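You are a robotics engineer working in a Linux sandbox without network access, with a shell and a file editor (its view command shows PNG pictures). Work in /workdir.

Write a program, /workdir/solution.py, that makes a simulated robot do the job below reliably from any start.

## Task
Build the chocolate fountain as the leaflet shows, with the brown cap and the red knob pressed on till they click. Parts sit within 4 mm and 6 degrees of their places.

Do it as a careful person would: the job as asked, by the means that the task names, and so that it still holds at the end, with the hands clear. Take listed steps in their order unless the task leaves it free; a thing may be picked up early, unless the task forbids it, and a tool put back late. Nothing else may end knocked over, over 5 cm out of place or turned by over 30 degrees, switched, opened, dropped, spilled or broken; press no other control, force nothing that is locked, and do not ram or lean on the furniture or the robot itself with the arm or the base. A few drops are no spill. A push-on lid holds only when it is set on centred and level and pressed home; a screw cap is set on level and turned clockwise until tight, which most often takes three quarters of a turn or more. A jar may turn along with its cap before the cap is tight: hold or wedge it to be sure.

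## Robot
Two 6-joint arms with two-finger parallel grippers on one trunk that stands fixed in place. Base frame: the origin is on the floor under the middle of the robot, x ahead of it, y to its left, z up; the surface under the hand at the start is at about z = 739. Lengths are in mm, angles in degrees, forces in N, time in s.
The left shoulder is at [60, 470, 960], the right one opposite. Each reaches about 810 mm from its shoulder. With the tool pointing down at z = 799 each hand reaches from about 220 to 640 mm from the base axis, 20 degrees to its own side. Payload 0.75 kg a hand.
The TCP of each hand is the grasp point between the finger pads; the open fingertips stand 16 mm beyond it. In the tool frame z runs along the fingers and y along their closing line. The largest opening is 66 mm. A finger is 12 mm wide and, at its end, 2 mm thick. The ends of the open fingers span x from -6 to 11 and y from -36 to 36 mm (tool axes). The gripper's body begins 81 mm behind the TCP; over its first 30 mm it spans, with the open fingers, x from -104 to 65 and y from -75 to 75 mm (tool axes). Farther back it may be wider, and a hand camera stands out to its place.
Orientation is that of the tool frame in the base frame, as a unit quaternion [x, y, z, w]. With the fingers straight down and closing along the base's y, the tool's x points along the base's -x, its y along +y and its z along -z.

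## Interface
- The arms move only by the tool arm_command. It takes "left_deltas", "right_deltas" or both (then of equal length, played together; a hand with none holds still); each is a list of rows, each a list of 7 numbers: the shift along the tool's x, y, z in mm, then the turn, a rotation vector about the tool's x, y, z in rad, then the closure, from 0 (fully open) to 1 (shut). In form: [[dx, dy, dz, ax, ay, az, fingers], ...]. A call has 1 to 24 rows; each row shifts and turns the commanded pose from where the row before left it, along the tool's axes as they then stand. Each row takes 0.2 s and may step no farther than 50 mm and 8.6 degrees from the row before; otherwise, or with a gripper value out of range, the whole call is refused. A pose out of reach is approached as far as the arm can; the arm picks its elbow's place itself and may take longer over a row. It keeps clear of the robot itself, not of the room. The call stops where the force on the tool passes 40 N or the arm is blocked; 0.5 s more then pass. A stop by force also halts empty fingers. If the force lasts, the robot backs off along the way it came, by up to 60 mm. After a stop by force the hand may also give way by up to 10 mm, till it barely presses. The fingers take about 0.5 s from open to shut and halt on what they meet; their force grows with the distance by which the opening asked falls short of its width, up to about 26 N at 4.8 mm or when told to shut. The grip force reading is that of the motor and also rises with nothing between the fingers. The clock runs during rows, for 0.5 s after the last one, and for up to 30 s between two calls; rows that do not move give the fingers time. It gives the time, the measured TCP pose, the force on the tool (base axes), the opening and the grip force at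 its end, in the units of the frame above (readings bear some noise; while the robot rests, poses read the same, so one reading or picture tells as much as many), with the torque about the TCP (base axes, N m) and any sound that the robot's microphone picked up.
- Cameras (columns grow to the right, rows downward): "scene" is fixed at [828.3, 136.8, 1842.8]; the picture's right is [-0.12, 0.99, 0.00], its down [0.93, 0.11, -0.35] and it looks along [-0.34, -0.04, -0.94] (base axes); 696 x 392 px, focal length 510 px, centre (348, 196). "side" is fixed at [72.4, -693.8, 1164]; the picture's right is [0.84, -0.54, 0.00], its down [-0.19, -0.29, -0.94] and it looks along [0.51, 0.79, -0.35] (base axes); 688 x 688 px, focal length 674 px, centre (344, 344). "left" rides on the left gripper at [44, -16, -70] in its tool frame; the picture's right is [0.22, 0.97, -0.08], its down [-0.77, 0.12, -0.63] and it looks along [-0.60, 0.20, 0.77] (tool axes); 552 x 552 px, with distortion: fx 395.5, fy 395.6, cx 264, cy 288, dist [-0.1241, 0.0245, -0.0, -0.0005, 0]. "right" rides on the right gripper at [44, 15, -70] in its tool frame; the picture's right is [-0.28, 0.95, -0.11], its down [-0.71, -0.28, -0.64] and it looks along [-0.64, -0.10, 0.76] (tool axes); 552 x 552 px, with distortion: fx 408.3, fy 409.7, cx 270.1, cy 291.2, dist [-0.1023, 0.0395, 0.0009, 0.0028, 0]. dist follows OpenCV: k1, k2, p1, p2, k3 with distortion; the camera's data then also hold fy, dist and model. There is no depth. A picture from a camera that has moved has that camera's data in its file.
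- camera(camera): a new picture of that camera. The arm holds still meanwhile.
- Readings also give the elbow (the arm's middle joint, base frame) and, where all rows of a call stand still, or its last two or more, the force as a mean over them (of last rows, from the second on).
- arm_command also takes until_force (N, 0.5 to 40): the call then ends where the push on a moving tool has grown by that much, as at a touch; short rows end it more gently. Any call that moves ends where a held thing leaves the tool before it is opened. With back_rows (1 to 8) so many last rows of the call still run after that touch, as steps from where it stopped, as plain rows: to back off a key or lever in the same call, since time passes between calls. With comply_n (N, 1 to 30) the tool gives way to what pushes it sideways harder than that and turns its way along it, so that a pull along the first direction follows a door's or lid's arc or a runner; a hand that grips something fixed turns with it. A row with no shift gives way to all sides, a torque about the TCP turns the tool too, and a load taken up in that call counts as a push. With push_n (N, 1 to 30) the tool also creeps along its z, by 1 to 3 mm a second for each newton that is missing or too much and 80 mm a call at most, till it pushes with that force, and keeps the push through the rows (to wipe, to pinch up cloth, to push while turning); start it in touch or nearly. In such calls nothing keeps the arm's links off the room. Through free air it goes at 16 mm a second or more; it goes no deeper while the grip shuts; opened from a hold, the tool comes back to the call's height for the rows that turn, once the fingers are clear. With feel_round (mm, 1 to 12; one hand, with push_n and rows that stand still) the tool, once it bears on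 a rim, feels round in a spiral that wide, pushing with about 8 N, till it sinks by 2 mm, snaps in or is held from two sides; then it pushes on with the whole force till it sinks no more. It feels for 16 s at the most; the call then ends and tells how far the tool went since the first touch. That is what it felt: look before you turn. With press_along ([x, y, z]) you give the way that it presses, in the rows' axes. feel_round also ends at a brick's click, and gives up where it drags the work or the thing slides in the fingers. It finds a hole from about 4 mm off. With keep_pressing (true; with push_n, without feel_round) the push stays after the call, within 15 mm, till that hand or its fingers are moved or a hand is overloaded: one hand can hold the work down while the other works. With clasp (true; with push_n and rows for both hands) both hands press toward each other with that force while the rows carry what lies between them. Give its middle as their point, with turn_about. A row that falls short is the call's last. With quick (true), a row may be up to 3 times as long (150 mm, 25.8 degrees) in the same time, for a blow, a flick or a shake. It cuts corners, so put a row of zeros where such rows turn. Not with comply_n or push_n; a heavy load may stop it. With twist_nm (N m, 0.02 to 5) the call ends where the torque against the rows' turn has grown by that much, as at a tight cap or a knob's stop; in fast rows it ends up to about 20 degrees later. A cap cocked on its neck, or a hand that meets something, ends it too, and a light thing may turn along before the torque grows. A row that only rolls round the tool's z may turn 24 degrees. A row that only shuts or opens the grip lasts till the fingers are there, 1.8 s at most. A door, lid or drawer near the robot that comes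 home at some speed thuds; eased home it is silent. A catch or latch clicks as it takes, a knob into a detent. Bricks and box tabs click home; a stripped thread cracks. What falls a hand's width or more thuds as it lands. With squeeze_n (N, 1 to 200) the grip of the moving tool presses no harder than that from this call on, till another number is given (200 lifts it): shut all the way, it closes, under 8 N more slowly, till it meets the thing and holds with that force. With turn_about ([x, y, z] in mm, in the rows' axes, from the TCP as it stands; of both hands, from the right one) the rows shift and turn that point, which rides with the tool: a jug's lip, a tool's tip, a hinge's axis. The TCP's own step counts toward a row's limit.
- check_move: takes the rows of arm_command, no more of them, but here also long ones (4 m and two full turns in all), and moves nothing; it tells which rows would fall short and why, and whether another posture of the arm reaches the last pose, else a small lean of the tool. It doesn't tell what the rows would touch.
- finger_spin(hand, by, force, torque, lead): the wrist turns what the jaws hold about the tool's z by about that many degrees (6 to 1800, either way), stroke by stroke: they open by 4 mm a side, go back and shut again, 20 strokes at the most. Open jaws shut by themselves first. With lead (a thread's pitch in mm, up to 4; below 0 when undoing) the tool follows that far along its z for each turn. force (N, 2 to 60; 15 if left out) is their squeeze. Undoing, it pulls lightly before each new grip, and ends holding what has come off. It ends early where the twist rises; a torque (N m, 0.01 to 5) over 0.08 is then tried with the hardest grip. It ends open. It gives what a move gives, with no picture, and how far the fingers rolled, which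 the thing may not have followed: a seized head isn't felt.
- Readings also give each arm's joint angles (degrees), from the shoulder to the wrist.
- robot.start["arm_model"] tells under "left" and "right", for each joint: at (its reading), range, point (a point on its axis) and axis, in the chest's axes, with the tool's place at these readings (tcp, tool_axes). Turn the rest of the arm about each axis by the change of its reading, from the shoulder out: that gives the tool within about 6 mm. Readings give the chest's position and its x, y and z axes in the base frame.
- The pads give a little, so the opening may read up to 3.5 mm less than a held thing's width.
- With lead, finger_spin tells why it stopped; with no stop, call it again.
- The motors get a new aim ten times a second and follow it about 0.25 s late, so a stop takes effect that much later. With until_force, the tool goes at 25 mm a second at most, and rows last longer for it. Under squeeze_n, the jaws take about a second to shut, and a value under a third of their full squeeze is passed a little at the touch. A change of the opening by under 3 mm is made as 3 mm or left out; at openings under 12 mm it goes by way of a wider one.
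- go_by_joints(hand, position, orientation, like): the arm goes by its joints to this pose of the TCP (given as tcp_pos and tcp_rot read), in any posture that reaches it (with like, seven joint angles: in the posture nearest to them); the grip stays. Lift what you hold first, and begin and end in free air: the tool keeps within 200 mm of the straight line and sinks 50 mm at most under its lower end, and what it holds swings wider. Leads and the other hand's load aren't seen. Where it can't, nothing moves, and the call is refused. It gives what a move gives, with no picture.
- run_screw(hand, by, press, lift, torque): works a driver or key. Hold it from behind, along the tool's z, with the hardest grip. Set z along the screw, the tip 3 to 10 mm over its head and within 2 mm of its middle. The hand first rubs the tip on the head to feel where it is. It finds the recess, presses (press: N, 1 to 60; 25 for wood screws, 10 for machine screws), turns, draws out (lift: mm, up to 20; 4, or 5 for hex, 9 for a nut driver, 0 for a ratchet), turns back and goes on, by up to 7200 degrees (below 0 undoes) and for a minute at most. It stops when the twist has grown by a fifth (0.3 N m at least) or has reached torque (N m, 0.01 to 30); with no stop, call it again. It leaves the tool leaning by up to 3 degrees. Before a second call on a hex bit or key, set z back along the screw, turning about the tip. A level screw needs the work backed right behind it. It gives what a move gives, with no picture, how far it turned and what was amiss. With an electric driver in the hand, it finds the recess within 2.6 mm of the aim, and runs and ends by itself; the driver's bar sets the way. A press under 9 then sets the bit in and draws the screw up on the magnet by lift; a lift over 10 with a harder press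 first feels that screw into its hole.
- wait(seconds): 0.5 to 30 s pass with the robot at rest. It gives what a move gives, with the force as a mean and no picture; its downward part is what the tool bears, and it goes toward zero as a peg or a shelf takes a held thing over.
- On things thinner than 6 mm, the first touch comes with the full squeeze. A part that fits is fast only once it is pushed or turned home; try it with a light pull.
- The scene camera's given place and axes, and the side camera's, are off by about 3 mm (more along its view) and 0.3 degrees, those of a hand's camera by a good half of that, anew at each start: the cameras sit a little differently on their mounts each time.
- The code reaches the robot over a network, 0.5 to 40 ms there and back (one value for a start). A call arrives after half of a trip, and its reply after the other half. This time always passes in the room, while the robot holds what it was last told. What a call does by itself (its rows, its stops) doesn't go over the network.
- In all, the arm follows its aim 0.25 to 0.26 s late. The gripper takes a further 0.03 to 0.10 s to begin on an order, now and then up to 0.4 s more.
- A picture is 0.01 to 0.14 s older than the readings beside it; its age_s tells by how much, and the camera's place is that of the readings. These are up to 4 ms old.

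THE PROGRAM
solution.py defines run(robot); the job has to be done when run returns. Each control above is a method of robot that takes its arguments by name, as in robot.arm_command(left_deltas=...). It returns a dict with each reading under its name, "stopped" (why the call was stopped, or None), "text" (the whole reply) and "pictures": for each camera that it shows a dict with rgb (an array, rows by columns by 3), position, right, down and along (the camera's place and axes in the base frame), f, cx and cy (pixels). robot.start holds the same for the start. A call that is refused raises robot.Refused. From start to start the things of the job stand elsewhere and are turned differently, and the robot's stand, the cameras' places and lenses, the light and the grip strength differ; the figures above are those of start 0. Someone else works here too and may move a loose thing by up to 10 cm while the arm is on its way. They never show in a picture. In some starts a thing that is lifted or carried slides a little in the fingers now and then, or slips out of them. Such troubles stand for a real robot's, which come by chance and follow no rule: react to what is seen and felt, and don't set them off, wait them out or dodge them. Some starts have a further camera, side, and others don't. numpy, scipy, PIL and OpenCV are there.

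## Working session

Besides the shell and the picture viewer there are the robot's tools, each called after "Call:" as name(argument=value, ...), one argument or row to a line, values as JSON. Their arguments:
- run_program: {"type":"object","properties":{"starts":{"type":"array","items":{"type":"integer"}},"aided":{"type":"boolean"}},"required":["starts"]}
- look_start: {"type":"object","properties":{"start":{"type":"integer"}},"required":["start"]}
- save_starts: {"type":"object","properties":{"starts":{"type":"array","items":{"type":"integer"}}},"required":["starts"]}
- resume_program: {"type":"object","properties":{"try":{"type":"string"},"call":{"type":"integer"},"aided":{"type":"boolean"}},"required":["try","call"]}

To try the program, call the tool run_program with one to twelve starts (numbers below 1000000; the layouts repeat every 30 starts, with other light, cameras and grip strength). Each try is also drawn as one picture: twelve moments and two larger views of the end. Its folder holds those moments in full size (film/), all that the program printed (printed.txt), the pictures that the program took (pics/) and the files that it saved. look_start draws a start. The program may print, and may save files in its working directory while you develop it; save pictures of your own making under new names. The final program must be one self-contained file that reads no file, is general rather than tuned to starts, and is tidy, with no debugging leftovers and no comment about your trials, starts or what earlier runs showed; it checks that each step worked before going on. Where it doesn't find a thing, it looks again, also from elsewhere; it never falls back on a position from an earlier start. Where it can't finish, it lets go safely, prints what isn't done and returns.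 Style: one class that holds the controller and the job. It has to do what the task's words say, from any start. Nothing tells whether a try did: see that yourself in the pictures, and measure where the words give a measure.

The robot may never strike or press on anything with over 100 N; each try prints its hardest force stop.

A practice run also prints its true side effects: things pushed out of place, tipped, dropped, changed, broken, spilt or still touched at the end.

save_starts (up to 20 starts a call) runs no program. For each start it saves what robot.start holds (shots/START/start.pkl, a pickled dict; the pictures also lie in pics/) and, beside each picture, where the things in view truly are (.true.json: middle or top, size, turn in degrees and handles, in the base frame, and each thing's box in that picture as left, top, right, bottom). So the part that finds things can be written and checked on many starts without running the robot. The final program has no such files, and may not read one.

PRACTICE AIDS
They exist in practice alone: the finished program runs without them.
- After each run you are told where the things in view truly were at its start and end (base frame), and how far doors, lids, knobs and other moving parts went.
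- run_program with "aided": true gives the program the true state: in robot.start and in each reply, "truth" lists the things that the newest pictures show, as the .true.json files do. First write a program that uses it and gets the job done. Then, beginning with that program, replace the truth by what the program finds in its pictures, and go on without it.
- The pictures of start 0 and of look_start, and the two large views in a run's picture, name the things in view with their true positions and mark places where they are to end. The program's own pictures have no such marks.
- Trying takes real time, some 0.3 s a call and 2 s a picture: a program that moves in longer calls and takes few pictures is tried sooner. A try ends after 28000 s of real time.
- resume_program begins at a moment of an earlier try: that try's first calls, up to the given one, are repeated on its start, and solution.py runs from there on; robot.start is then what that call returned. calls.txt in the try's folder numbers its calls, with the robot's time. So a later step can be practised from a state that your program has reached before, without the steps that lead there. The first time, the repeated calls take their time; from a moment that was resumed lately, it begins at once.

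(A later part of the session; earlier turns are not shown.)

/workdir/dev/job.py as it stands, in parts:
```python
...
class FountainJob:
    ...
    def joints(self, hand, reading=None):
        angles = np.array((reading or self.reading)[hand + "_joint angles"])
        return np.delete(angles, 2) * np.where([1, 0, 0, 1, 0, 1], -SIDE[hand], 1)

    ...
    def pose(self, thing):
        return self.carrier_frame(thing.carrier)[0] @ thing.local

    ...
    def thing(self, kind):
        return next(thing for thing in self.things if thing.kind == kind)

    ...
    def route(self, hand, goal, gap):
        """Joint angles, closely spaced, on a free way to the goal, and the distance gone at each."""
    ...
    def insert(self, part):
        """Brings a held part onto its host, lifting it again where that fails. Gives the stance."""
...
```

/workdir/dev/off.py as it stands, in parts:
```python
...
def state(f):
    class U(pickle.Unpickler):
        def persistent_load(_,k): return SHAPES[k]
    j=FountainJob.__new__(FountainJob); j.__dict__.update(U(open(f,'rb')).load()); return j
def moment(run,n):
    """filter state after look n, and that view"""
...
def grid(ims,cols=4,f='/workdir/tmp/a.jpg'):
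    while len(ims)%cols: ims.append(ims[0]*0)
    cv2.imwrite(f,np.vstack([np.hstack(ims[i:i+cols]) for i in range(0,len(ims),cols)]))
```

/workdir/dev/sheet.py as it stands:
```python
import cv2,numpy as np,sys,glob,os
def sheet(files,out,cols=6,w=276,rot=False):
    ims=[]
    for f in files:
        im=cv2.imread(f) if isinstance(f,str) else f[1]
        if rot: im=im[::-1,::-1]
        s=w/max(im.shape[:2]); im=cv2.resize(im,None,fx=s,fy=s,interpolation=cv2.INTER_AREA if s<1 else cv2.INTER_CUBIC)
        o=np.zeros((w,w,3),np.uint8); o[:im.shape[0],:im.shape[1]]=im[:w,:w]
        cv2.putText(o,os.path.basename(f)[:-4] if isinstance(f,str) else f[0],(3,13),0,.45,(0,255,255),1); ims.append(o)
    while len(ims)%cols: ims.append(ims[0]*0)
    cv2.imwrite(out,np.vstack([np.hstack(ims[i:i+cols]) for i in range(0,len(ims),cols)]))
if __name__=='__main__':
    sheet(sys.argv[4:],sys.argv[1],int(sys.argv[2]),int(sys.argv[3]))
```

Call:
run_program(
  starts=[120,124,127,134,137,141,121,146,149,144],
  aided=true,
)

```text
start 120: the program ran to its end; ended at 1155 s after 939 calls; force stops 0; side effects: none; picture: runs/041_start120/film.png
truly, at the start (base frame, mm): fountain base middle [491.0, 108.0, 783.0], turned -77.0 degrees; fountain basin middle [398.0, 323.0, 756.0], turned -71.0 degrees; shaft seal middle [386.0, 601.0, 744.0], turned -80.0 degrees; tower tube middle [534.0, 437.0, 804.0], turned 179.0 degrees; long spacer middle [460.0, -296.0, 755.0], turned -73.0 degrees; large tier middle [577.0, -150.0, 753.0], turned -79.0 degrees; short spacer middle [391.0, 499.0, 751.0], turned -4.0 degrees; medium tier middle [418.0, -178.0, 753.0], turned 161.0 degrees; short spacer middle [700.0, 405.0, 751.0], turned -128.0 degrees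; small tier middle [599.0, -277.0, 753.0], turned 53.0 degrees; tower crown middle [607.0, 385.0, 752.0], turned -92.0 degrees; white auger middle [534.0, 313.0, 829.0], turned -23.0 degrees; auger guide middle [603.0, 123.0, 754.0], turned -128.0 degrees; skewer cup middle [729.0, -255.0, 773.0], turned -145.0 degrees; auger cap middle [273.0, 88.0, 749.0], turned -177.0 degrees; switch knob middle [314.0, 25.0, 747.0], turned 35.0 degrees
truly, at the end (base frame, mm): fountain base middle [491.0, 108.0, 783.0], turned -77.0 degrees; fountain basin middle [480.0, 153.0, 817.0], turned -87.0 degrees; shaft seal middle [480.0, 153.0, 809.0], turned -36.0 degrees; tower tube middle [480.0, 153.0, 879.0], turned 145.0 degrees; large tier middle [480.0, 153.0, 850.0], turned 8.0 degrees; medium tier middle [481.0, 153.0, 887.0], turned -103.0 degrees; short spacer middle [479.0, 153.0, 913.0], turned -113.0 degrees; small tier middle [480.0, 153.0, 924.0], turned 36.0 degrees; tower crown middle [481.0, 154.0, 950.0], turned -54.0 degrees; auger guide middle [481.0, 153.0, 953.0], turned -154.0 degrees; skewer cup middle [540.0, 36.0, 782.0], turned -100.0 degrees; auger cap middle [481.0, 152.0, 982.0], turned -111.0 degrees; switch knob middle [471.0, 21.0, 771.0], turned 32.0 degrees; auger holder middle [534.0, 313.0, 768.0], turned -85.0 degrees; egg basket middle [441.0, 682.0, 790.0], turned -96.0 degrees; basket rack middle [289.0, 753.0, 761.0], turned -93.0 degrees
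The crown: the crown is not where it was.
CHECK off 1.9 1 short spacer tilt 1.0 1 large tier unseen clicks 2

start 124: the program ran to its end; ended at 1206 s after 953 calls; force stops 0; side effects: none; picture: runs/041_start124/film.png
truly, at the start (base frame, mm): fountain base middle [485.0, -34.0, 781.0], turned -88.0 degrees; fountain basin middle [343.0, 250.0, 752.0], turned -18.0 degrees; shaft seal middle [514.0, 422.0, 741.0], turned 119.0 degrees; tower tube middle [672.0, 332.0, 803.0], turned -7.0 degrees; long spacer middle [530.0, 312.0, 752.0], turned 83.0 degrees; large tier middle [401.0, -297.0, 750.0], turned 2.0 degrees; short spacer middle [363.0, 429.0, 748.0], turned 114.0 degrees; medium tier middle [606.0, -293.0, 750.0], turned -9.0 degrees; short spacer middle [652.0, 395.0, 748.0], turned 24.0 degrees; small tier middle [612.0, -413.0, 750.0], turned 90.0 degrees; tower crown middle [350.0, -438.0, 749.0], turned 50.0 degrees; white auger middle [556.0, 208.0, 828.0], turned -115.0 degrees; auger guide middle [516.0, -267.0, 750.0], turned -158.0 degrees; skewer cup middle [609.0, -154.0, 770.0], turned -63.0 degrees; auger cap middle [600.0, 4.0, 746.0], turned -85.0 degrees; switch knob middle [342.0, 59.0, 744.0], turned 136.0 degrees
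truly, at the end (base frame, mm): fountain base middle [453.0, -90.0, 781.0], turned -86.0 degrees; fountain basin middle [451.0, -43.0, 816.0], turned -87.0 degrees; shaft seal middle [450.0, -42.0, 808.0], turned -126.0 degrees; tower tube middle [450.0, -42.0, 881.0], turned -51.0 degrees; large tier middle [450.0, -42.0, 850.0], turned -34.0 degrees; medium tier middle [450.0, -43.0, 888.0], turned 20.0 degrees; small tier middle [450.0, -42.0, 927.0], turned 141.0 degrees; tower crown middle [450.0, -42.0, 954.0], turned -18.0 degrees; auger guide middle [451.0, -43.0, 957.0], turned -104.0 degrees; skewer cup middle [493.0, -171.0, 780.0], turned -51.0 degrees; auger cap middle [450.0, -43.0, 987.0], turned -160.0 degrees; switch knob middle [419.0, -176.0, 768.0], turned -162.0 degrees; egg basket middle [431.0, 543.0, 781.0], turned -108.0 degrees; basket rack middle [320.0, 681.0, 760.0], turned -84.0 degrees; egg basket middle [462.0, 675.0, 781.0], turned -84.0 degrees; egg basket middle [578.0, 582.0, 781.0], turned 122.0 degrees
CHECK off 1.3 0 guide tilt 1.0 2 small tier unseen clicks 2

start 127: the program ran to its end; ended at 1189 s after 986 calls; force stops 0; side effects: none; picture: runs/041_start127/film.png
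truly, at the start (base frame, mm): fountain base middle [486.0, -23.0, 782.0], turned -101.0 degrees; fountain basin middle [396.0, 225.0, 754.0], turned -110.0 degrees; shaft seal middle [440.0, 416.0, 743.0], turned -148.0 degrees; tower tube middle [696.0, 309.0, 803.0], turned -69.0 degrees; long spacer middle [595.0, -125.0, 754.0], turned -135.0 degrees; large tier middle [378.0, -265.0, 752.0], turned -83.0 degrees; short spacer middle [566.0, -412.0, 750.0], turned 168.0 degrees; medium tier middle [534.0, -224.0, 752.0], turned 84.0 degrees; short spacer middle [552.0, 291.0, 750.0], turned 63.0 degrees; small tier middle [313.0, -413.0, 752.0], turned -25.0 degrees; tower crown middle [619.0, 362.0, 750.0], turned -60.0 degrees; white auger middle [609.0, 217.0, 828.0], turned 129.0 degrees; auger guide middle [351.0, -36.0, 752.0], turned 58.0 degrees; skewer cup middle [690.0, -339.0, 772.0], turned 29.0 degrees; auger cap middle [627.0, 47.0, 748.0], turned -41.0 degrees; switch knob middle [356.0, -152.0, 746.0], turned 24.0 degrees
truly, at the end (base frame, mm): fountain base middle [460.0, -49.0, 782.0], turned -97.0 degrees; fountain basin middle [465.0, -4.0, 816.0], turned -83.0 degrees; shaft seal middle [464.0, -2.0, 808.0], turned -119.0 degrees; tower tube middle [464.0, -3.0, 879.0], turned -111.0 degrees; large tier middle [465.0, -3.0, 850.0], turned 158.0 degrees; medium tier middle [463.0, -3.0, 886.0], turned 150.0 degrees; short spacer middle [464.0, -3.0, 912.0], turned 23.0 degrees; small tier middle [464.0, -2.0, 924.0], turned 125.0 degrees; tower crown middle [464.0, -3.0, 950.0], turned -110.0 degrees; auger guide middle [464.0, -3.0, 953.0], turned 20.0 degrees; skewer cup middle [483.0, -132.0, 781.0], turned 125.0 degrees; auger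 cap middle [464.0, -3.0, 983.0], turned 83.0 degrees; switch knob middle [412.0, -125.0, 770.0], turned 116.0 degrees; basket rack middle [445.0, 704.0, 761.0], turned -106.0 degrees; egg basket middle [588.0, 526.0, 787.0], turned -73.0 degrees
CHECK off 2.8 0 medium tier tilt 2.1 1 small tier unseen clicks 2

start 134: the program ran to its end; ended at 961 s after 720 calls; force stops 0; side effects: none; picture: runs/041_start134/film.png
truly, at the start (base frame, mm): fountain base middle [473.0, 31.0, 788.0], turned -88.0 degrees; fountain basin middle [358.0, 346.0, 760.0], turned -90.0 degrees; shaft seal middle [324.0, 468.0, 749.0], turned -94.0 degrees; tower tube middle [594.0, 423.0, 809.0], turned -36.0 degrees; long spacer middle [614.0, 308.0, 760.0], turned -30.0 degrees; large tier middle [385.0, -178.0, 758.0], turned -106.0 degrees; short spacer middle [369.0, 565.0, 756.0], turned -158.0 degrees; medium tier middle [579.0, -213.0, 758.0], turned -158.0 degrees; short spacer middle [464.0, 456.0, 756.0], turned 116.0 degrees; small tier middle [503.0, -347.0, 758.0], turned -143.0 degrees; tower crown middle [322.0, -357.0, 756.0], turned 17.0 degrees; white auger middle [514.0, 280.0, 833.0], turned 107.0 degrees; auger guide middle [274.0, 52.0, 758.0], turned 161.0 degrees; skewer cup middle [725.0, -257.0, 777.0], turned -179.0 degrees; auger cap middle [332.0, -79.0, 754.0], turned 27.0 degrees; switch knob middle [364.0, 68.0, 752.0], turned -129.0 degrees
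truly, at the end (base frame, mm): fountain base middle [474.0, 30.0, 788.0], turned -88.0 degrees; fountain basin middle [472.0, 76.0, 821.0], turned -151.0 degrees; shaft seal middle [472.0, 75.0, 813.0], turned 111.0 degrees; tower tube middle [472.0, 76.0, 883.0], turned -81.0 degrees; large tier middle [472.0, 76.0, 854.0], turned 155.0 degrees; medium tier middle [472.0, 76.0, 890.0], turned 170.0 degrees; small tier middle [471.0, 76.0, 927.0], turned 160.0 degrees; tower crown middle [570.0, -160.0, 756.0], turned -122.0 degrees; white auger middle [514.0, 280.0, 833.0], turned 107.0 degrees; auger guide middle [274.0, 52.0, 758.0], turned 161.0 degrees; skewer cup middle [725.0, -257.0, 777.0], turned -179.0 degrees; auger cap middle [332.0, -79.0, 754.0], turned 27.0 degrees; switch knob middle [364.0, 68.0, 752.0], turned -129.0 degrees; egg basket middle [461.0, 625.0, 792.0], turned -134.0 degrees; auger holder middle [514.0, 280.0, 772.0], turned -96.0 degrees; basket rack middle [304.0, 753.0, 768.0], turned -100.0 degrees
The short spacer: the short spacer is not where it was.
The crown: it is not between the fingers.
The crown: the crown is not where it was.
The crown: the crown is not where it was.
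The crown: the crown is not where it was.
The crown: it is not where it was.
The crown: the crown is not where it was.
Stopped: it has gone wrong too often. Not done: crown, auger, guide, cap, cup, knob.
CHECK off 322.3 180 crown tilt 322.3 180 crown unseen clicks 0

start 137: the program ran to its end; ended at 1221 s after 1007 calls; force stops 0; side effects: none; picture: runs/041_start137/film.png
truly, at the start (base frame, mm): fountain base middle [485.0, 55.0, 787.0], turned -88.0 degrees; fountain basin middle [411.0, 270.0, 759.0], turned -113.0 degrees; shaft seal middle [373.0, 386.0, 748.0], turned -175.0 degrees; tower tube middle [574.0, 411.0, 808.0], turned 127.0 degrees; long spacer middle [729.0, 380.0, 759.0], turned -134.0 degrees; large tier middle [342.0, -169.0, 757.0], turned 24.0 degrees; short spacer middle [296.0, -297.0, 755.0], turned -158.0 degrees; medium tier middle [433.0, -365.0, 757.0], turned 94.0 degrees; short spacer middle [451.0, 430.0, 755.0], turned 21.0 degrees; small tier middle [500.0, -224.0, 757.0], turned -84.0 degrees; tower crown middle [600.0, 34.0, 756.0], turned 8.0 degrees; white auger middle [568.0, 254.0, 832.0], turned 145.0 degrees; auger guide middle [285.0, -27.0, 758.0], turned 19.0 degrees; skewer cup middle [524.0, -305.0, 777.0], turned 149.0 degrees; auger cap middle [379.0, 134.0, 753.0], turned 131.0 degrees; switch knob middle [595.0, 339.0, 751.0], turned -96.0 degrees
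truly, at the end (base frame, mm): fountain base middle [431.0, 51.0, 787.0], turned -82.0 degrees; fountain basin middle [425.0, 96.0, 820.0], turned -134.0 degrees; shaft seal middle [425.0, 96.0, 813.0], turned 163.0 degrees; tower tube middle [425.0, 96.0, 882.0], turned 85.0 degrees; large tier middle [425.0, 97.0, 853.0], turned 155.0 degrees; medium tier middle [426.0, 96.0, 889.0], turned 26.0 degrees; short spacer middle [425.0, 97.0, 915.0], turned -26.0 degrees; small tier middle [425.0, 97.0, 926.0], turned 39.0 degrees; tower crown middle [425.0, 96.0, 952.0], turned 9.0 degrees; auger guide middle [424.0, 96.0, 955.0], turned 50.0 degrees; skewer cup middle [474.0, -23.0, 786.0], turned -175.0 degrees; auger cap middle [424.0, 96.0, 984.0], turned 46.0 degrees; switch knob middle [404.0, -33.0, 775.0], turned 15.0 degrees; basket rack middle [416.0, 709.0, 766.0], turned -79.0 degrees; auger holder middle [568.0, 254.0, 772.0], turned -103.0 degrees; egg basket middle [581.0, 590.0, 794.0], turned -135.0 degrees
The crown: the crown is not where it was.
CHECK off 1.5 0 knob tilt 0.4 0 basin unseen clicks 2

start 141: the program ran to its end; ended at 1219 s after 981 calls; force stops 0; side effects: none; picture: runs/041_start141/film.png
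truly, at the start (base frame, mm): fountain base middle [544.0, 110.0, 777.0], turned -35.0 degrees; fountain basin middle [423.0, 312.0, 748.0], turned -108.0 degrees; shaft seal middle [435.0, 462.0, 737.0], turned 94.0 degrees; tower tube middle [614.0, 322.0, 798.0], turned 113.0 degrees; long spacer middle [390.0, 79.0, 748.0], turned 132.0 degrees; large tier middle [404.0, -156.0, 746.0], turned 104.0 degrees; short spacer middle [604.0, -328.0, 744.0], turned -128.0 degrees; medium tier middle [561.0, -174.0, 746.0], turned -16.0 degrees; short spacer middle [384.0, 177.0, 744.0], turned -174.0 degrees; small tier middle [495.0, -283.0, 746.0], turned -83.0 degrees; tower crown middle [519.0, 609.0, 744.0], turned 176.0 degrees; white auger middle [501.0, 521.0, 823.0], turned -137.0 degrees; auger guide middle [671.0, 407.0, 746.0], turned 51.0 degrees; skewer cup middle [675.0, -225.0, 766.0], turned -130.0 degrees; auger cap middle [735.0, 441.0, 742.0], turned -137.0 degrees; switch knob middle [544.0, -45.0, 740.0], turned 165.0 degrees
truly, at the end (base frame, mm): fountain base middle [485.0, 132.0, 777.0], turned -33.0 degrees; fountain basin middle [447.0, 157.0, 811.0], turned -132.0 degrees; tower tube middle [447.0, 157.0, 874.0], turned 83.0 degrees; long spacer middle [447.0, 158.0, 829.0], turned -18.0 degrees; large tier middle [448.0, 157.0, 844.0], turned 31.0 degrees; short spacer middle [447.0, 158.0, 908.0], turned -143.0 degrees; medium tier middle [446.0, 157.0, 881.0], turned 58.0 degrees; small tier middle [447.0, 158.0, 919.0], turned 31.0 degrees; tower crown middle [447.0, 158.0, 946.0], turned -155.0 degrees; auger guide middle [446.0, 157.0, 949.0], turned -35.0 degrees; skewer cup middle [571.0, 115.0, 776.0], turned -78.0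 degrees; auger cap middle [446.0, 157.0, 979.0], turned -169.0 degrees; switch knob middle [533.0, 55.0, 764.0], turned 144.0 degrees; auger holder middle [500.0, 521.0, 761.0], turned -138.0 degrees
CHECK off 1.9 0 large tier tilt 0.6 1 medium tier unseen clicks 2

start 121: the program ran to its end; ended at 1133 s after 905 calls; force stops 0; side effects: none; picture: runs/041_start121/film.png
truly, at the start (base frame, mm): fountain base middle [552.0, -27.0, 788.0], turned 66.0 degrees; fountain basin middle [410.0, 217.0, 761.0], turned -94.0 degrees; shaft seal middle [421.0, 456.0, 750.0], turned -169.0 degrees; tower tube middle [579.0, 386.0, 809.0], turned 10.0 degrees; long spacer middle [651.0, -344.0, 761.0], turned -170.0 degrees; large tier middle [453.0, -306.0, 759.0], turned -93.0 degrees; short spacer middle [685.0, 518.0, 757.0], turned -29.0 degrees; medium tier middle [596.0, -222.0, 759.0], turned -90.0 degrees; short spacer middle [358.0, -18.0, 757.0], turned -22.0 degrees; small tier middle [443.0, -421.0, 759.0], turned 102.0 degrees; tower crown middle [375.0, -149.0, 757.0], turned 92.0 degrees; white auger middle [692.0, 199.0, 833.0], turned 120.0 degrees; auger guide middle [587.0, 268.0, 759.0], turned -26.0 degrees; skewer cup middle [787.0, -341.0, 778.0], turned 37.0 degrees; auger cap middle [322.0, -151.0, 755.0], turned -131.0 degrees; switch knob middle [414.0, 357.0, 753.0], turned 81.0 degrees
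truly, at the end (base frame, mm): fountain base middle [552.0, -27.0, 788.0], turned 66.0 degrees; fountain basin middle [534.0, -68.0, 821.0], turned 9.0 degrees; large tier middle [535.0, -66.0, 854.0], turned 26.0 degrees; medium tier middle [534.0, -66.0, 890.0], turned -88.0 degrees; small tier middle [534.0, -66.0, 926.0], turned -121.0 degrees; tower crown middle [534.0, -66.0, 952.0], turned -174.0 degrees; auger guide middle [534.0, -67.0, 955.0], turned -133.0 degrees; skewer cup middle [555.0, 58.0, 788.0], turned 138.0 degrees; auger cap middle [535.0, -68.0, 983.0], turned -11.0 degrees; switch knob middle [619.0, 30.0, 776.0], turned -71.0 degrees; basket rack middle [365.0, 692.0, 770.0], turned -69.0 degrees; egg basket middle [541.0, 533.0, 795.0], turned -134.0 degrees; egg basket middle [520.0, 681.0, 795.0], turned -85.0 degrees; egg basket middle [577.0, 611.0, 795.0], turned 67.0 degrees
CHECK off 2.2 0 large tier tilt 0.3 0 basin unseen clicks 2

start 146: the program ran to its end; ended at 1396 s after 1102 calls; force stops 0; side effects: none; picture: runs/041_start146/film.png
truly, at the start (base frame, mm): fountain base middle [526.0, -97.0, 785.0], turned 118.0 degrees; fountain basin middle [469.0, 137.0, 758.0], turned -169.0 degrees; shaft seal middle [563.0, 359.0, 746.0], turned -72.0 degrees; tower tube middle [734.0, 241.0, 806.0], turned 121.0 degrees; long spacer middle [752.0, 358.0, 758.0], turned -174.0 degrees; large tier middle [590.0, -302.0, 755.0], turned -94.0 degrees; short spacer middle [397.0, 17.0, 754.0], turned -43.0 degrees; medium tier middle [418.0, -318.0, 755.0], turned -107.0 degrees; short spacer middle [630.0, 272.0, 754.0], turned 92.0 degrees; small tier middle [506.0, -462.0, 755.0], turned -106.0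 degrees; tower crown middle [363.0, -491.0, 754.0], turned 127.0 degrees; white auger middle [665.0, 116.0, 830.0], turned 6.0 degrees; auger guide middle [426.0, 329.0, 756.0], turned 68.0 degrees; skewer cup middle [705.0, -492.0, 775.0], turned 120.0 degrees; auger cap middle [391.0, -135.0, 752.0], turned 6.0 degrees; switch knob middle [346.0, -193.0, 750.0], turned 49.0 degrees
truly, at the end (base frame, mm): fountain base middle [526.0, -97.0, 785.0], turned 118.0 degrees; fountain basin middle [547.0, -138.0, 818.0], turned -178.0 degrees; large tier middle [548.0, -138.0, 851.0], turned -82.0 degrees; medium tier middle [548.0, -138.0, 887.0], turned -41.0 degrees; small tier middle [548.0, -137.0, 924.0], turned -45.0 degrees; tower crown middle [548.0, -138.0, 950.0], turned -95.0 degrees; auger guide middle [547.0, -138.0, 953.0], turned 113.0 degrees; skewer cup middle [460.0, -42.0, 784.0], turned -179.0 degrees; auger cap middle [547.0, -138.0, 982.0], turned -38.0 degrees; switch knob middle [523.0, -9.0, 773.0], turned -54.0 degrees; basket rack middle [515.0, 632.0, 765.0], turned -80.0 degrees
The long spacer: the left hand doesn't get to its goal.
CHECK off 1.7 1 crown tilt 1.6 1 medium tier unseen clicks 2

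start 149: the program ran to its end; ended at 1356 s after 1071 calls; force stops 0; side effects: none; picture: runs/041_start149/film.png
truly, at the start (base frame, mm): fountain base middle [447.0, 129.0, 776.0], turned 5.0 degrees; fountain basin middle [340.0, 348.0, 747.0], turned -68.0 degrees; shaft seal middle [253.0, 474.0, 735.0], turned 9.0 degrees; tower tube middle [444.0, 484.0, 798.0], turned 71.0 degrees; long spacer middle [586.0, 469.0, 747.0], turned -13.0 degrees; large tier middle [341.0, -101.0, 745.0], turned -98.0 degrees; short spacer middle [565.0, -169.0, 743.0], turned -153.0 degrees; medium tier middle [521.0, -89.0, 745.0], turned -99.0 degrees; short spacer middle [246.0, 645.0, 743.0], turned 82.0 degrees; small tier middle [416.0, -255.0, 745.0], turned 119.0 degrees; tower crown middle [516.0, 254.0, 743.0], turned 101.0 degrees; white auger middle [497.0, 342.0, 823.0], turned 55.0 degrees; auger guide middle [287.0, 157.0, 745.0], turned -31.0 degrees; skewer cup middle [663.0, -187.0, 765.0], turned -7.0 degrees; auger cap middle [300.0, 50.0, 741.0], turned 67.0 degrees; switch knob middle [292.0, 98.0, 739.0], turned 126.0 degrees
truly, at the end (base frame, mm): fountain base middle [425.0, 159.0, 776.0], turned -1.0 degrees; fountain basin middle [378.0, 159.0, 811.0], turned 85.0 degrees; shaft seal middle [378.0, 161.0, 803.0], turned -79.0 degrees; tower tube middle [378.0, 160.0, 875.0], turned 44.0 degrees; large tier middle [378.0, 161.0, 845.0], turned -87.0 degrees; medium tier middle [378.0, 160.0, 883.0], turned -150.0 degrees; small tier middle [377.0, 161.0, 921.0], turned 31.0 degrees; tower crown middle [378.0, 161.0, 948.0], turned -17.0 degrees; auger guide middle [378.0, 161.0, 952.0], turned -68.0 degrees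; skewer cup middle [509.0, 191.0, 775.0], turned 87.0 degrees; auger cap middle [378.0, 160.0, 982.0], turned -59.0 degrees; switch knob middle [508.0, 118.0, 763.0], turned 40.0 degrees; auger holder middle [495.0, 342.0, 760.0], turned -89.0 degrees; egg basket middle [406.0, 763.0, 778.0], turned -89.0 degrees
The knob: it is not where it was.
CHECK off 37.8 0 short spacer tilt 1.1 0 basin unseen clicks 2

start 144: the program ran to its end; ended at 214 s after 116 calls; force stops 0; side effects: none; picture: runs/041_start144/film.png
truly, at the start (base frame, mm): fountain base middle [464.0, 127.0, 792.0], turned -1.0 degrees; fountain basin middle [388.0, 304.0, 764.0], turned -89.0 degrees; shaft seal middle [331.0, 472.0, 753.0], turned -32.0 degrees; tower tube middle [695.0, 462.0, 813.0], turned 176.0 degrees; long spacer middle [435.0, 454.0, 764.0], turned -46.0 degrees; large tier middle [375.0, -208.0, 762.0], turned 131.0 degrees; short spacer middle [680.0, 351.0, 760.0], turned 93.0 degrees; medium tier middle [481.0, -353.0, 762.0], turned 90.0 degrees; short spacer middle [537.0, 483.0, 760.0], turned 12.0 degrees; small tier middle [614.0, -323.0, 762.0], turned 91.0 degrees; tower crown middle [416.0, -90.0, 760.0], turned -4.0 degrees; white auger middle [528.0, 334.0, 837.0], turned -35.0 degrees; auger guide middle [294.0, 205.0, 762.0], turned 52.0 degrees; skewer cup middle [543.0, -69.0, 781.0], turned 160.0 degrees; auger cap middle [308.0, -11.0, 758.0], turned 96.0 degrees; switch knob middle [286.0, 95.0, 756.0], turned 90.0 degrees
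truly, at the end (base frame, mm): fountain base middle [435.0, 86.0, 792.0], turned 15.0 degrees; fountain basin middle [388.0, 304.0, 764.0], turned -89.0 degrees; shaft seal middle [331.0, 472.0, 753.0], turned -32.0 degrees; tower tube middle [695.0, 462.0, 813.0], turned 176.0 degrees; long spacer middle [435.0, 454.0, 764.0], turned -46.0 degrees; large tier middle [375.0, -208.0, 762.0], turned 131.0 degrees; short spacer middle [680.0, 351.0, 760.0], turned 93.0 degrees; medium tier middle [481.0, -353.0, 762.0], turned 90.0 degrees; short spacer middle [537.0, 483.0, 760.0], turned 12.0 degrees; small tier middle [614.0, -323.0, 762.0], turned 91.0 degrees; tower crown middle [416.0, -90.0, 760.0], turned -4.0 degrees; white auger middle [528.0, 334.0, 837.0], turned -35.0 degrees; auger guide middle [294.0, 205.0, 762.0], turned 52.0 degrees; skewer cup middle [543.0, -69.0, 781.0], turned 160.0 degrees; auger cap middle [332.0, -37.0, 758.0], turned 89.0 degrees; switch knob middle [286.0, 95.0, 756.0], turned 90.0 degrees
The knob: something is in the hand's way.
The knob: no free way for the left hand.
The knob: no free way for the left hand.
The knob: no free way for the left hand.
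The knob: no free way for the left hand.
The knob: no free way for the left hand.
Stopped: it has gone wrong too often. Not done: basin, seal, tube, long spacer, large tier, short spacer, medium tier, short spacer, small tier, crown, auger, guide, cap, cup, knob.
CHECK off 498.2 0 tube tilt 237.8 0 basin unseen clicks 0
```

```bash
cd /workdir; du -sh runs/041_start120/* | sort -h | tail -4; for d in runs/01[1-9]_* runs/02*_* runs/03[0-3]_*; do rm -rf $d/ov $d/pics $d/ck; done; df -h /workdir | tail -1; python3 dev/sum.py 041 | cut -c1-700
```

```text
3.2M	runs/041_start120/film
55M	runs/041_start120/ck
118M	runs/041_start120/pics
528M	runs/041_start120/ov
/dev/vda        252G   41G   42G  50% /
041_start120: set_down@53b. |sea@115?P drift@154JJbP set_down@207b. |lonspa@270JJJ..... |cro@615 <618 MOVED tower crown [607. 385. 752.] [676. 377. 752.] 0> LOSE @621 crown <621 take the crown is not where it was> locate@623..... |kno@875JJJP(snap)
041_start121:. |sea@86?P drift@124JJbP set_down@179b............ |cup@830 set_down@843b
041_start124: draw_base@42 set_down@84b. |sea@145?P drift@189JJJJJbP set_down@253b............ |kno@890JJJP(snap)
041_start127: set_down@53b <66 MOVED auger guide [351. -36. 752.] [300. -46. 752.] 0> set_down@77b draw_base@91 set_down@125b. |sea@185?P drift@225 LOSE @244 guideJJbP set_down@281b locate@298.............
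041_start134:. |sea@85J?P drift@127JJbP set_down@181b... |shospa@362 <363 MOVED short spacer [465. 455. 756.] [518. 457. 756.] 0> LOSE @365 short spacer <365 take the short spacer is not where it was> locate@365.... |cro@572 <585 the held thing left the to> LOSE @585 crown it is no <585 put it is not between the fingers> locate@587 |cro@666 LOSE @668 crown <668 take the crown is not where it was> locate@668 |cro@678 LOSE @680 crown <680 take the crown is not where it was> locate@680 |cro@690 LOSE @692 crown <692 take the crown is not where it was> locate@692 |cro@702 LOSE @705 crown it is no <705 take it is not where it was> locate@705 |cro@712 LOSE @714 crown <714 take the crown is not wher
041_start137: set_down@54b draw_base@67 draw_base@95 <129 MOVED tower crown [600. 34. 756.] [596. -17. 756.] 0> LOSE @132 crown <132 take the crown is not where it was> locate@134. |sea@184?P drift@225P set_down@276b............ |kno@920 set_down@938bP(snap)
041_start141: |bas@42J set_down@103b set_down@127b draw_base@142 <157 MOVED fountain basin [503. 138. 811.] [499. 140. 811.] 0> |sea@177?P drift@216JJbP set_down@265b........... |cup@852 set_down@866b.
041_start144: set_down@56b draw_base@69 HELD@109 <109 take something is in the hand's way> <112 take no free way for the left hand> <112 take no free way for the left hand> <112 take no free way for the left hand> <112 take no free way for the left hand> <112 take no free way for the left hand>
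041_start146:. |sea@86 set_down@98b?P drift@149JJbP set_down@206b. |lonspa@269 <273 take the left hand doesn't get to its goal> |lonspa@273 set_down@289b... |shospa@526 set_down@541bJ.. |aug@693JJJb MISSJJJb MISSJJb?TP |gui@850 set_down@867bJ.. |kno@1020 set_down@1034bJJP(snap)
041_start149: set_down@53b set_down@81b draw_base@95 <114 MOVED switch knob [292. 98. 739.] [288. 99. 739.] 0> LOSE @123 knob it is not <123 take it is not where it was> locate@123 set_down@141b. |sea@208?P drift@249JJbP set_down@303b |tub@319JJb?SP........... |cup@989 set_down@1005b
```

```bash
cd /workdir; n=$(grep -n "reach False" runs/041_start144/log.txt | head -1 | cut -d: -f1); sed -n "$((n-16)),$((n+14))p" runs/041_start144/log.txt | cut -c1-150; n=$(grep -n "LOSE.*between" runs/041_start134/log.txt | head -1 | cut -d: -f1); sed -n "$((n-4)),$((n))p" runs/041_start134/log.txt | cut -c1-190;  n=$(grep -n "STUCK in travel" runs/041_start146/log.txt | head -1 | cut -d: -f1); sed -n "$((n-7)),$((n))p" runs/041_start146/log.txt | cut -c1-300
```

```text
   #98 t169 r 23r [ 264.2 -438.9 1015.1] F [3.2 1.3 1.9] gap 66.0 0.0   
  TRAVEL @98 left [-62.8  20.1 112.8  11.7  33.5 -27.5] 56.60
   #99 t172 l 16r [276.6 105.7 830.5] F [-1.8  4.7  0.9] gap 57.0 0.1   
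   #100 look l: base 0.61 sh0.60 sp5 su7 [ 1.3  4.1 -0.1] [-0. -0.]; knob 0.91 sh1.00 sp3 su0 [-0.4 -0.2 -0. ] [-0.  0.]
  REACH @100 left [281.5  96.7 789.4] 3.00 2 warily=True
   #101 t174 l 5r [279.9  95.3 791.6] F [-2.3  3.9  1.5] gap 57.0 0.0   
   #102 look l: base 0.49 sh0.53 sp1 su1 [ 0.1 -0.   0.2] [-0.  0.]; knob 0.89 sh1.00 sp4 su1 [ 0.   0.1 -0.1] [ 0. -0.]
  REACH @102 left [284.4  94.  773.8] 2.00 2 warily=True
   #103 t175 l 2r [279.9  87.1 780.8] F [-6.3  6.7  9.1] gap 56.8 0.0   
   #104 t176 l 2r [279.7  87.1 779.7] F [-6.3  2.1  2.9] gap 56.4 0.1   
  REACH @104 left [285.6  93.  768. ] 1.00 6 warily=True
   #105 t177 l 2r [279.7  86.3 778.8] F [-14.    8.   20.6] gap 56.4 0.0   
   #106 t178 l 1r [280.   86.6 778.6] F [-16.9   4.5  15.2] gap 55.6 0.1   
   #107 t178 l 1r [280.1  86.7 778.5] F [-16.1   3.1  12.9] gap 55.6 0.0   
   #108 t179 l 2r [279.8  86.9 778.5] F [-10.7  -6.7   3.9] gap 55.4 0.1   
   #109 t180 l 3r [279.3  86.6 778.8] F [-6.8  3.2  8.7] gap 56.6 0.1   
  -> reach False
  STUCK in take something is in the hand's way
   #110 t181 l 2r [279.3  86.6 778.8] F [-7.1  2.9  9. ] gap 56.6 0.0   
  REACH @110 left [270.1  98.8 829.3] 10 2
   #111 t183 l 7r [279.  105.  823.2] F [ 1.9 -4.5 -2. ] gap 57.0 0.0   
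   #112 t184 l 2r [269.7  98.9 830.1] F [ 2.7 -3.2 -2.7] gap 57.0 0.1   
  PLAN @112 knob
  -> plan (inf, hand=left cost=inf drop=0.00 heading=-180 rise=35 gap=56.60 tilt=-60, None)
  PLAN @112 knob early=True
  -> plan (57.28, hand=right cost=18.69 drop=0.00 heading=39 rise=35 gap=56.60 tilt=15, [ 530.  -280.   746.6])
TAKE @112 knob hand=right cost=18.69 drop=0.00 heading=39 rise=35 gap=56.60 tilt=15
  TRAVEL @112 left [-10.  -29.2 126.9   3.2  82.9  -5.8] 66.00
  STUCK in travel no free way for the left hand
  STUCK in take no free way for the left hand
  PLAN @112 knob
  TRUE crown [-153.2 -436.4   33. ] tilt 1 yaw 34 est [-147.4 -439.    33.7] tilt 0.9
PUT @584 crown
  TRAVEL @584 right [53.  41.2 50.3 -0.1 44.   2.6] 66.00
   #585 t744 r 24r [ 466.5 -145.   913.1] F [-1.5 -0.9 -0.4] gap 0.0 19.0  stopped in row 17 (right hand): the held thing left the tool; the commanded pose is now the measured one stopped in
  LOSE @585 crown it is not between the fingers
TAKE @269 long spacer hand=left cost=0.23 drop=0.00 heading=9 rise=35 gap=66.00 tilt=45
  TRAVEL @269 right [  7.3 -29.5 127.8   0.6  82.2   0.8] 66.00
   #270 t378 r 21r [ 258.3 -439.8 1014.9] F [ 2.6 -0.5  1.5] gap 65.9 0.2   
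  TRAVEL @270 left [-14.6  49.   72.1  43.   20.9 -60.4] 66.00
   #271 t380 l 20r [590.1 -29.  993.5] F [ 0.2 -1.5 -1.1] gap 65.7 0.1   left hand out of reach, approached as far as the arm can: row 5 (row 5: the arm can't take that pose from this posture; short by 14.0 mm and 2.0 degrees)
   #272 t381 l 21r [588.7 -30.2 997.4] F [ 1.  -0.5 -2. ] gap 65.7 0.2   left hand out of reach, approached as far as the arm can: row 1 (row 1: the arm can't take that pose from this posture; short by 9.0 mm and 1.0 degrees)
   #273 t382 l 21r [ 589.4  -28.9 1002.9] F [ 0.7 -0.4 -1.9] gap 65.7 0.0   left hand out of reach, approached as far as the arm can: row 1 (row 1: the arm can't take that pose from this posture; short by 7.0 mm and 1.0 degrees)
  STUCK in travel the left hand doesn't get to its goal
```

```bash
cd /workdir; export OMP_NUM_THREADS=1; cat > tmp/q.py <<'E'
import sys,re; sys.path.insert(0,'dev')
from off import *
ims=[cv2.resize(cv2.imread('runs/041_start144/ov/%03d.jpg'%n),(520,520)) for n in (97,100,102)]
grid(ims,3)
j,v=moment('041:144',102); P=j.pose(j.thing('base')); print(P[:2,3],np.degrees(np.arctan2(P[1,0],P[0,0])),j.pose(j.thing('knob'))[:2,3])
for n in (269,273):
    j=state('runs/041_start146/ck/%d.pkl'%n); print(j.joints('left'),j.joints('right'))
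    path,along=j.route('left',np.array([-14.6,49.,72.1,43.,20.9,-60.4]),66); print(path[:14:3])
E
python3 tmp/q.py; grep "TAKE.*knob" runs/041_start144/log.txt | head -1; sed -n '/INSTALL @273/,+8p' runs/041_start146/log.txt | cut -c1-200
```

```text
[436.53  74.26] 2.630136633894263 [285.21  93.31]
[-47.8  44.2  65.9 -74.8 -11.6  77.1] [ 17.7  48.1  46.6  30.5  85.7 -92.1]
[[-47.8   44.2   65.9  -74.8  -11.6   77.1 ]
 [-46.14  43.55  64.89 -67.93  -7.8   69.22]
 [-44.48  42.9   63.89 -61.06  -3.99  61.34]
 [-42.82  42.26  62.88 -54.2   -0.19  53.46]
 [-41.17  41.61  61.87 -47.33   3.62  45.58]]
[-43.4  42.7  63.4 -78.3  -0.5  77.3] [  7.3 -29.4 126.5   1.4  83.7  -0.2]
[[-43.4   42.7   63.4  -78.3   -0.5   77.3 ]
 [-41.93  42.24  62.28 -71.15   2.9   69.25]
 [-40.45  41.78  61.16 -64.     6.3   61.19]
 [-38.98  41.33  60.04 -56.86   9.7   53.14]
 [-37.51  40.87  58.92 -49.71  13.1   45.09]]
TAKE @97 knob hand=left cost=0.64 drop=0.00 heading=-42 rise=35 gap=56.60 tilt=15
INSTALL @273 long spacer
  PLAN @273 long spacer
  -> plan (7.02, hand=left cost=0.23 drop=0.00 heading=9 rise=35 gap=66.00 tilt=45, [410.  140.  742.6])
TAKE @273 long spacer hand=left cost=0.23 drop=0.00 heading=9 rise=35 gap=66.00 tilt=45
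  TRAVEL @273 left [-14.6  49.   72.1  43.   20.9 -60.4] 66.00
   #274 t388 l 21r [714.5 346.5 842.2] F [ 2.1 -0.8  2.7] gap 65.7 0.1   
   #275 look l: base -; long spacer 0.94 sh0.96 sp3 su6 [-0.1  1.5  0.9] [ 0.1 -0.1]
  REACH @275 left [730.4 361.  792.2] 3.00 2 warily=True
   #276 t390 l 6r [724.4 355.1 789.9] F [-8.1  1.5  2.2] gap 65.7 0.0   
```

View /workdir/tmp/a.jpg

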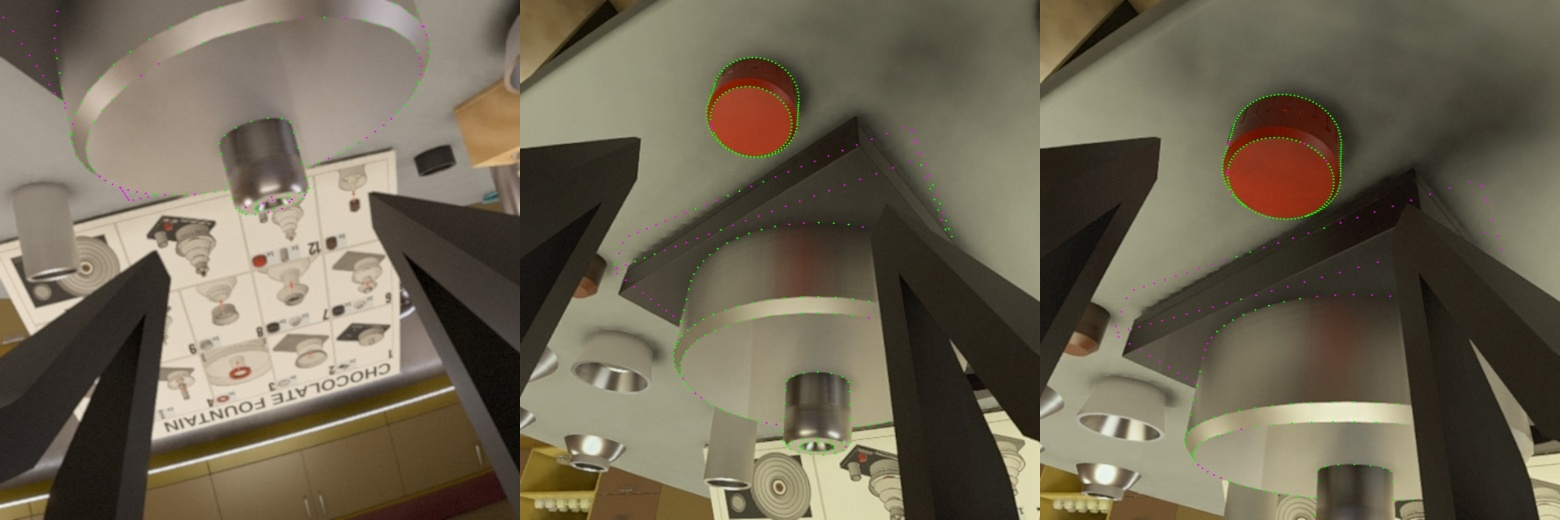

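```bash
cd /workdir; export OMP_NUM_THREADS=1; sed -n '/PUT @23[0-9] tube/,/INSTALL @269/p' runs/041_start146/log.txt | grep "TRAVEL\|THREAD\|REACH\|#26[3-7] t" | cut -c1-140; cat > tmp/q.py <<'E'
import sys,re; sys.path.insert(0,'dev')
from off import *
for f in sorted(glob.glob('runs/041_start146/ov/2[3-6]*.pkl'))[::2]:
    j=state(f); print(f[-7:-4],j.joints('left'))
print(np.degrees(j.state[:6]))
E
python3 tmp/q.py;  python3 dev/lg.py 041:146 705 850 | sed 's/#[0-9]* [lr]: //g; s/auger/a/g; s/tube/t/g; s/ sp[0-9]* su[0-9]* \[[^]]*\] \[[^]]*\]//g' | cut -c1-2600
```

```text
  TRAVEL @234 left [-48.   61.7  32.1 -30.8  20.4  31.4] 49.80
  TRAVEL @237 right [ 28.4  10.6 104.5  13.7  37.  -27.5] 66.00
  TRAVEL @245 right [ 17.2  48.   47.8  30.6  84.1 -93.1] 66.00
  THREAD @252 tube hand=left cost=3.00 drop=0.00 heading=-60 rise=35.23 gap=49.80 tilt=67
   #263 t364 l 24r [ 551.3 -129.5  924. ] F [ 2.1 -2.1  0.3] gap 33.8 32.3   
   #264 t365 l 3r [ 552.  -129.   924.1] F [-0.3 -0.2 -2.3] gap 33.8 32.1   
   #265 t366 l 2r [ 552.8 -129.8  926.9] F [ 6.7 -5.5 -3.6] gap 49.8 0.0   
  REACH @265 left [522.1 -90.3 940.2] 10 2
   #266 t370 l 16r [512.8 -22.1 923. ] F [ 4.3 -3.2 -5.1] gap 49.8 0.1   
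   #267 t372 l 8r [572.8 -38.3 973.5] F [-4.8  4.7  2. ] gap 49.8 0.0   
231 [ -27.9   59.6   58.7   87.5   33.7 -107.6]
237 [-48.1  61.9  29.6 -27.4  22.7  27.8]
240 [-48.1  62.   29.6 -27.4  22.7  27.8]
245 [-48.1  62.7  32.  -30.4  20.3  31.2]
248 [-48.1  62.7  32.  -30.4  20.3  31.2]
252 [-48.1  62.9  33.4 -32.   18.9  32.6]
256 [-48.2  63.   35.3 -35.   16.8  36.1]
269 [-47.8  44.2  65.9 -74.8 -11.6  77.1]
[-0.24  0.13 -0.69  2.13  2.43  0.21]

CLOSE_ON @705 left a a - a -
TRUE a [117.3 261. 77.] tilt 0 yaw 32 est [115. 261.9 77.4] tilt 0.8
PUT @709 a a -; t - a 0.85; t 0.87 a -; t - (30.3|7.1,-6.) (24.6|2.1,0.5) (20.7|-0.3,0.8) (19.4|-0.4,0.4) (13.1|-1.,0.2) a 0.71; t 0.75 a -; t - a 0.62; t 0.77 a -; t - (13.3|-0.9,0.7) (3.4|0.2,1.2) a 0.68; t - a -; t - (3.5|0.2,0.9) (4.0|-0.,-1.4 F4) (3.4|-1.6,-1.2) J (-0.2|-3.3,-1.) (-4.1|-0.5,-2.5) (-2.5|-0.3,0.3) J (-1.9|0.2,1.1) J (-0.9|-0.,0.9) -> sink False a 0.77; t - a -; t - -> thread False a -; t - a 0.79; t - a -; t - (38.1|-7.,1.5) (24.0|-0.7,-1.4) (23.5|-1.4,-0.1) (14.0|-0.3,-1.5) (14.6|-0.1,0.9) (14.4|-0.8,0.5) (3.8|-0.,-1.3) a 0.74; t - a -; t - a 0.56; t - a 0.45; t - -> likeliest 0.70 (3.3|1.,7.7) a 0.87; t - a 0.84; t - (3.7|0.1,8.1) (2.5|2.1,3.8) (2.8|0.7,-0.4) (8.5|-0.6,-1.5) J (5.8|0.6,0.1) J (7.2|1.5,0.7) J (2.1|0.7,0.4) (4.7|-0.6,1.3) -> sink False a 0.88; t - a 0.89; t - -> thread False a -; t - a 0.86; t 0.86 a 0.75; t - (31.2|11.9,-2.4) (28.7|0.1,1.) (23.9|0.1,0.3) (21.0|-0.6,0.7) (11.9|0.6,1.1) a 0.70; t - a 0.67; t - a 0.66; t 0.73 a 0.71; t - (11.1|0.4,0.4) (7.7|-1.2,1.5) (6.4|1.5,0.2) a 0.58; t - a 0.74; t - (6.3|1.6,0.4) (7.6|-0.8,-1.1) (2.2|-1.5,0.1) (-1.7|1.,0.2) (-9.7|1.6,-1.) a -; t - a 0.84; t - (-11.0|-1.7,0.8) (-11.0|-1.7,0.8) (-17.8|-1.8,0.1) (-22.4|-1.1,0.4) (-23.3|-0.3,0.5) J (-31.0|-0.,-2.1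) (-27.9|-1.3,1.5) J (-35.7|0.4,-1.3) (-35.4|-0.3,0.6) -> sink False t 0.72 t - -> likeliest 0.90 -> seated False
TRUE a [-0.1 -0.3 75.] tilt 0 yaw 13 est [-6.1 0.5 86.4] tilt 4.1
TAMP @822 a hand=left cost=4.32 drop=10.00 heading=-39 rise=150.56 gap=21.70 tilt=88
PRESS @831 left [537.1 -123.1 993.2] [10. 0. 16.] 10 20 1.20 t 0.73 t - -> likeliest 0.88 -> seated True
TRUE a [-0.1 -0.3 75.] tilt 0 yaw 12 est [-0.5 -0.1 76.2] tilt 0.7
TRUE a [-0.1 -0.3 75.] tilt 0 yaw 12 est [-0.5 -0.1 76.2] tilt 0.7
INSTALL @850 guide
TAKE @850 guide hand=left cost=0.36 drop=0.00 heading=99 rise=35 gap=44.20 tilt=38
```

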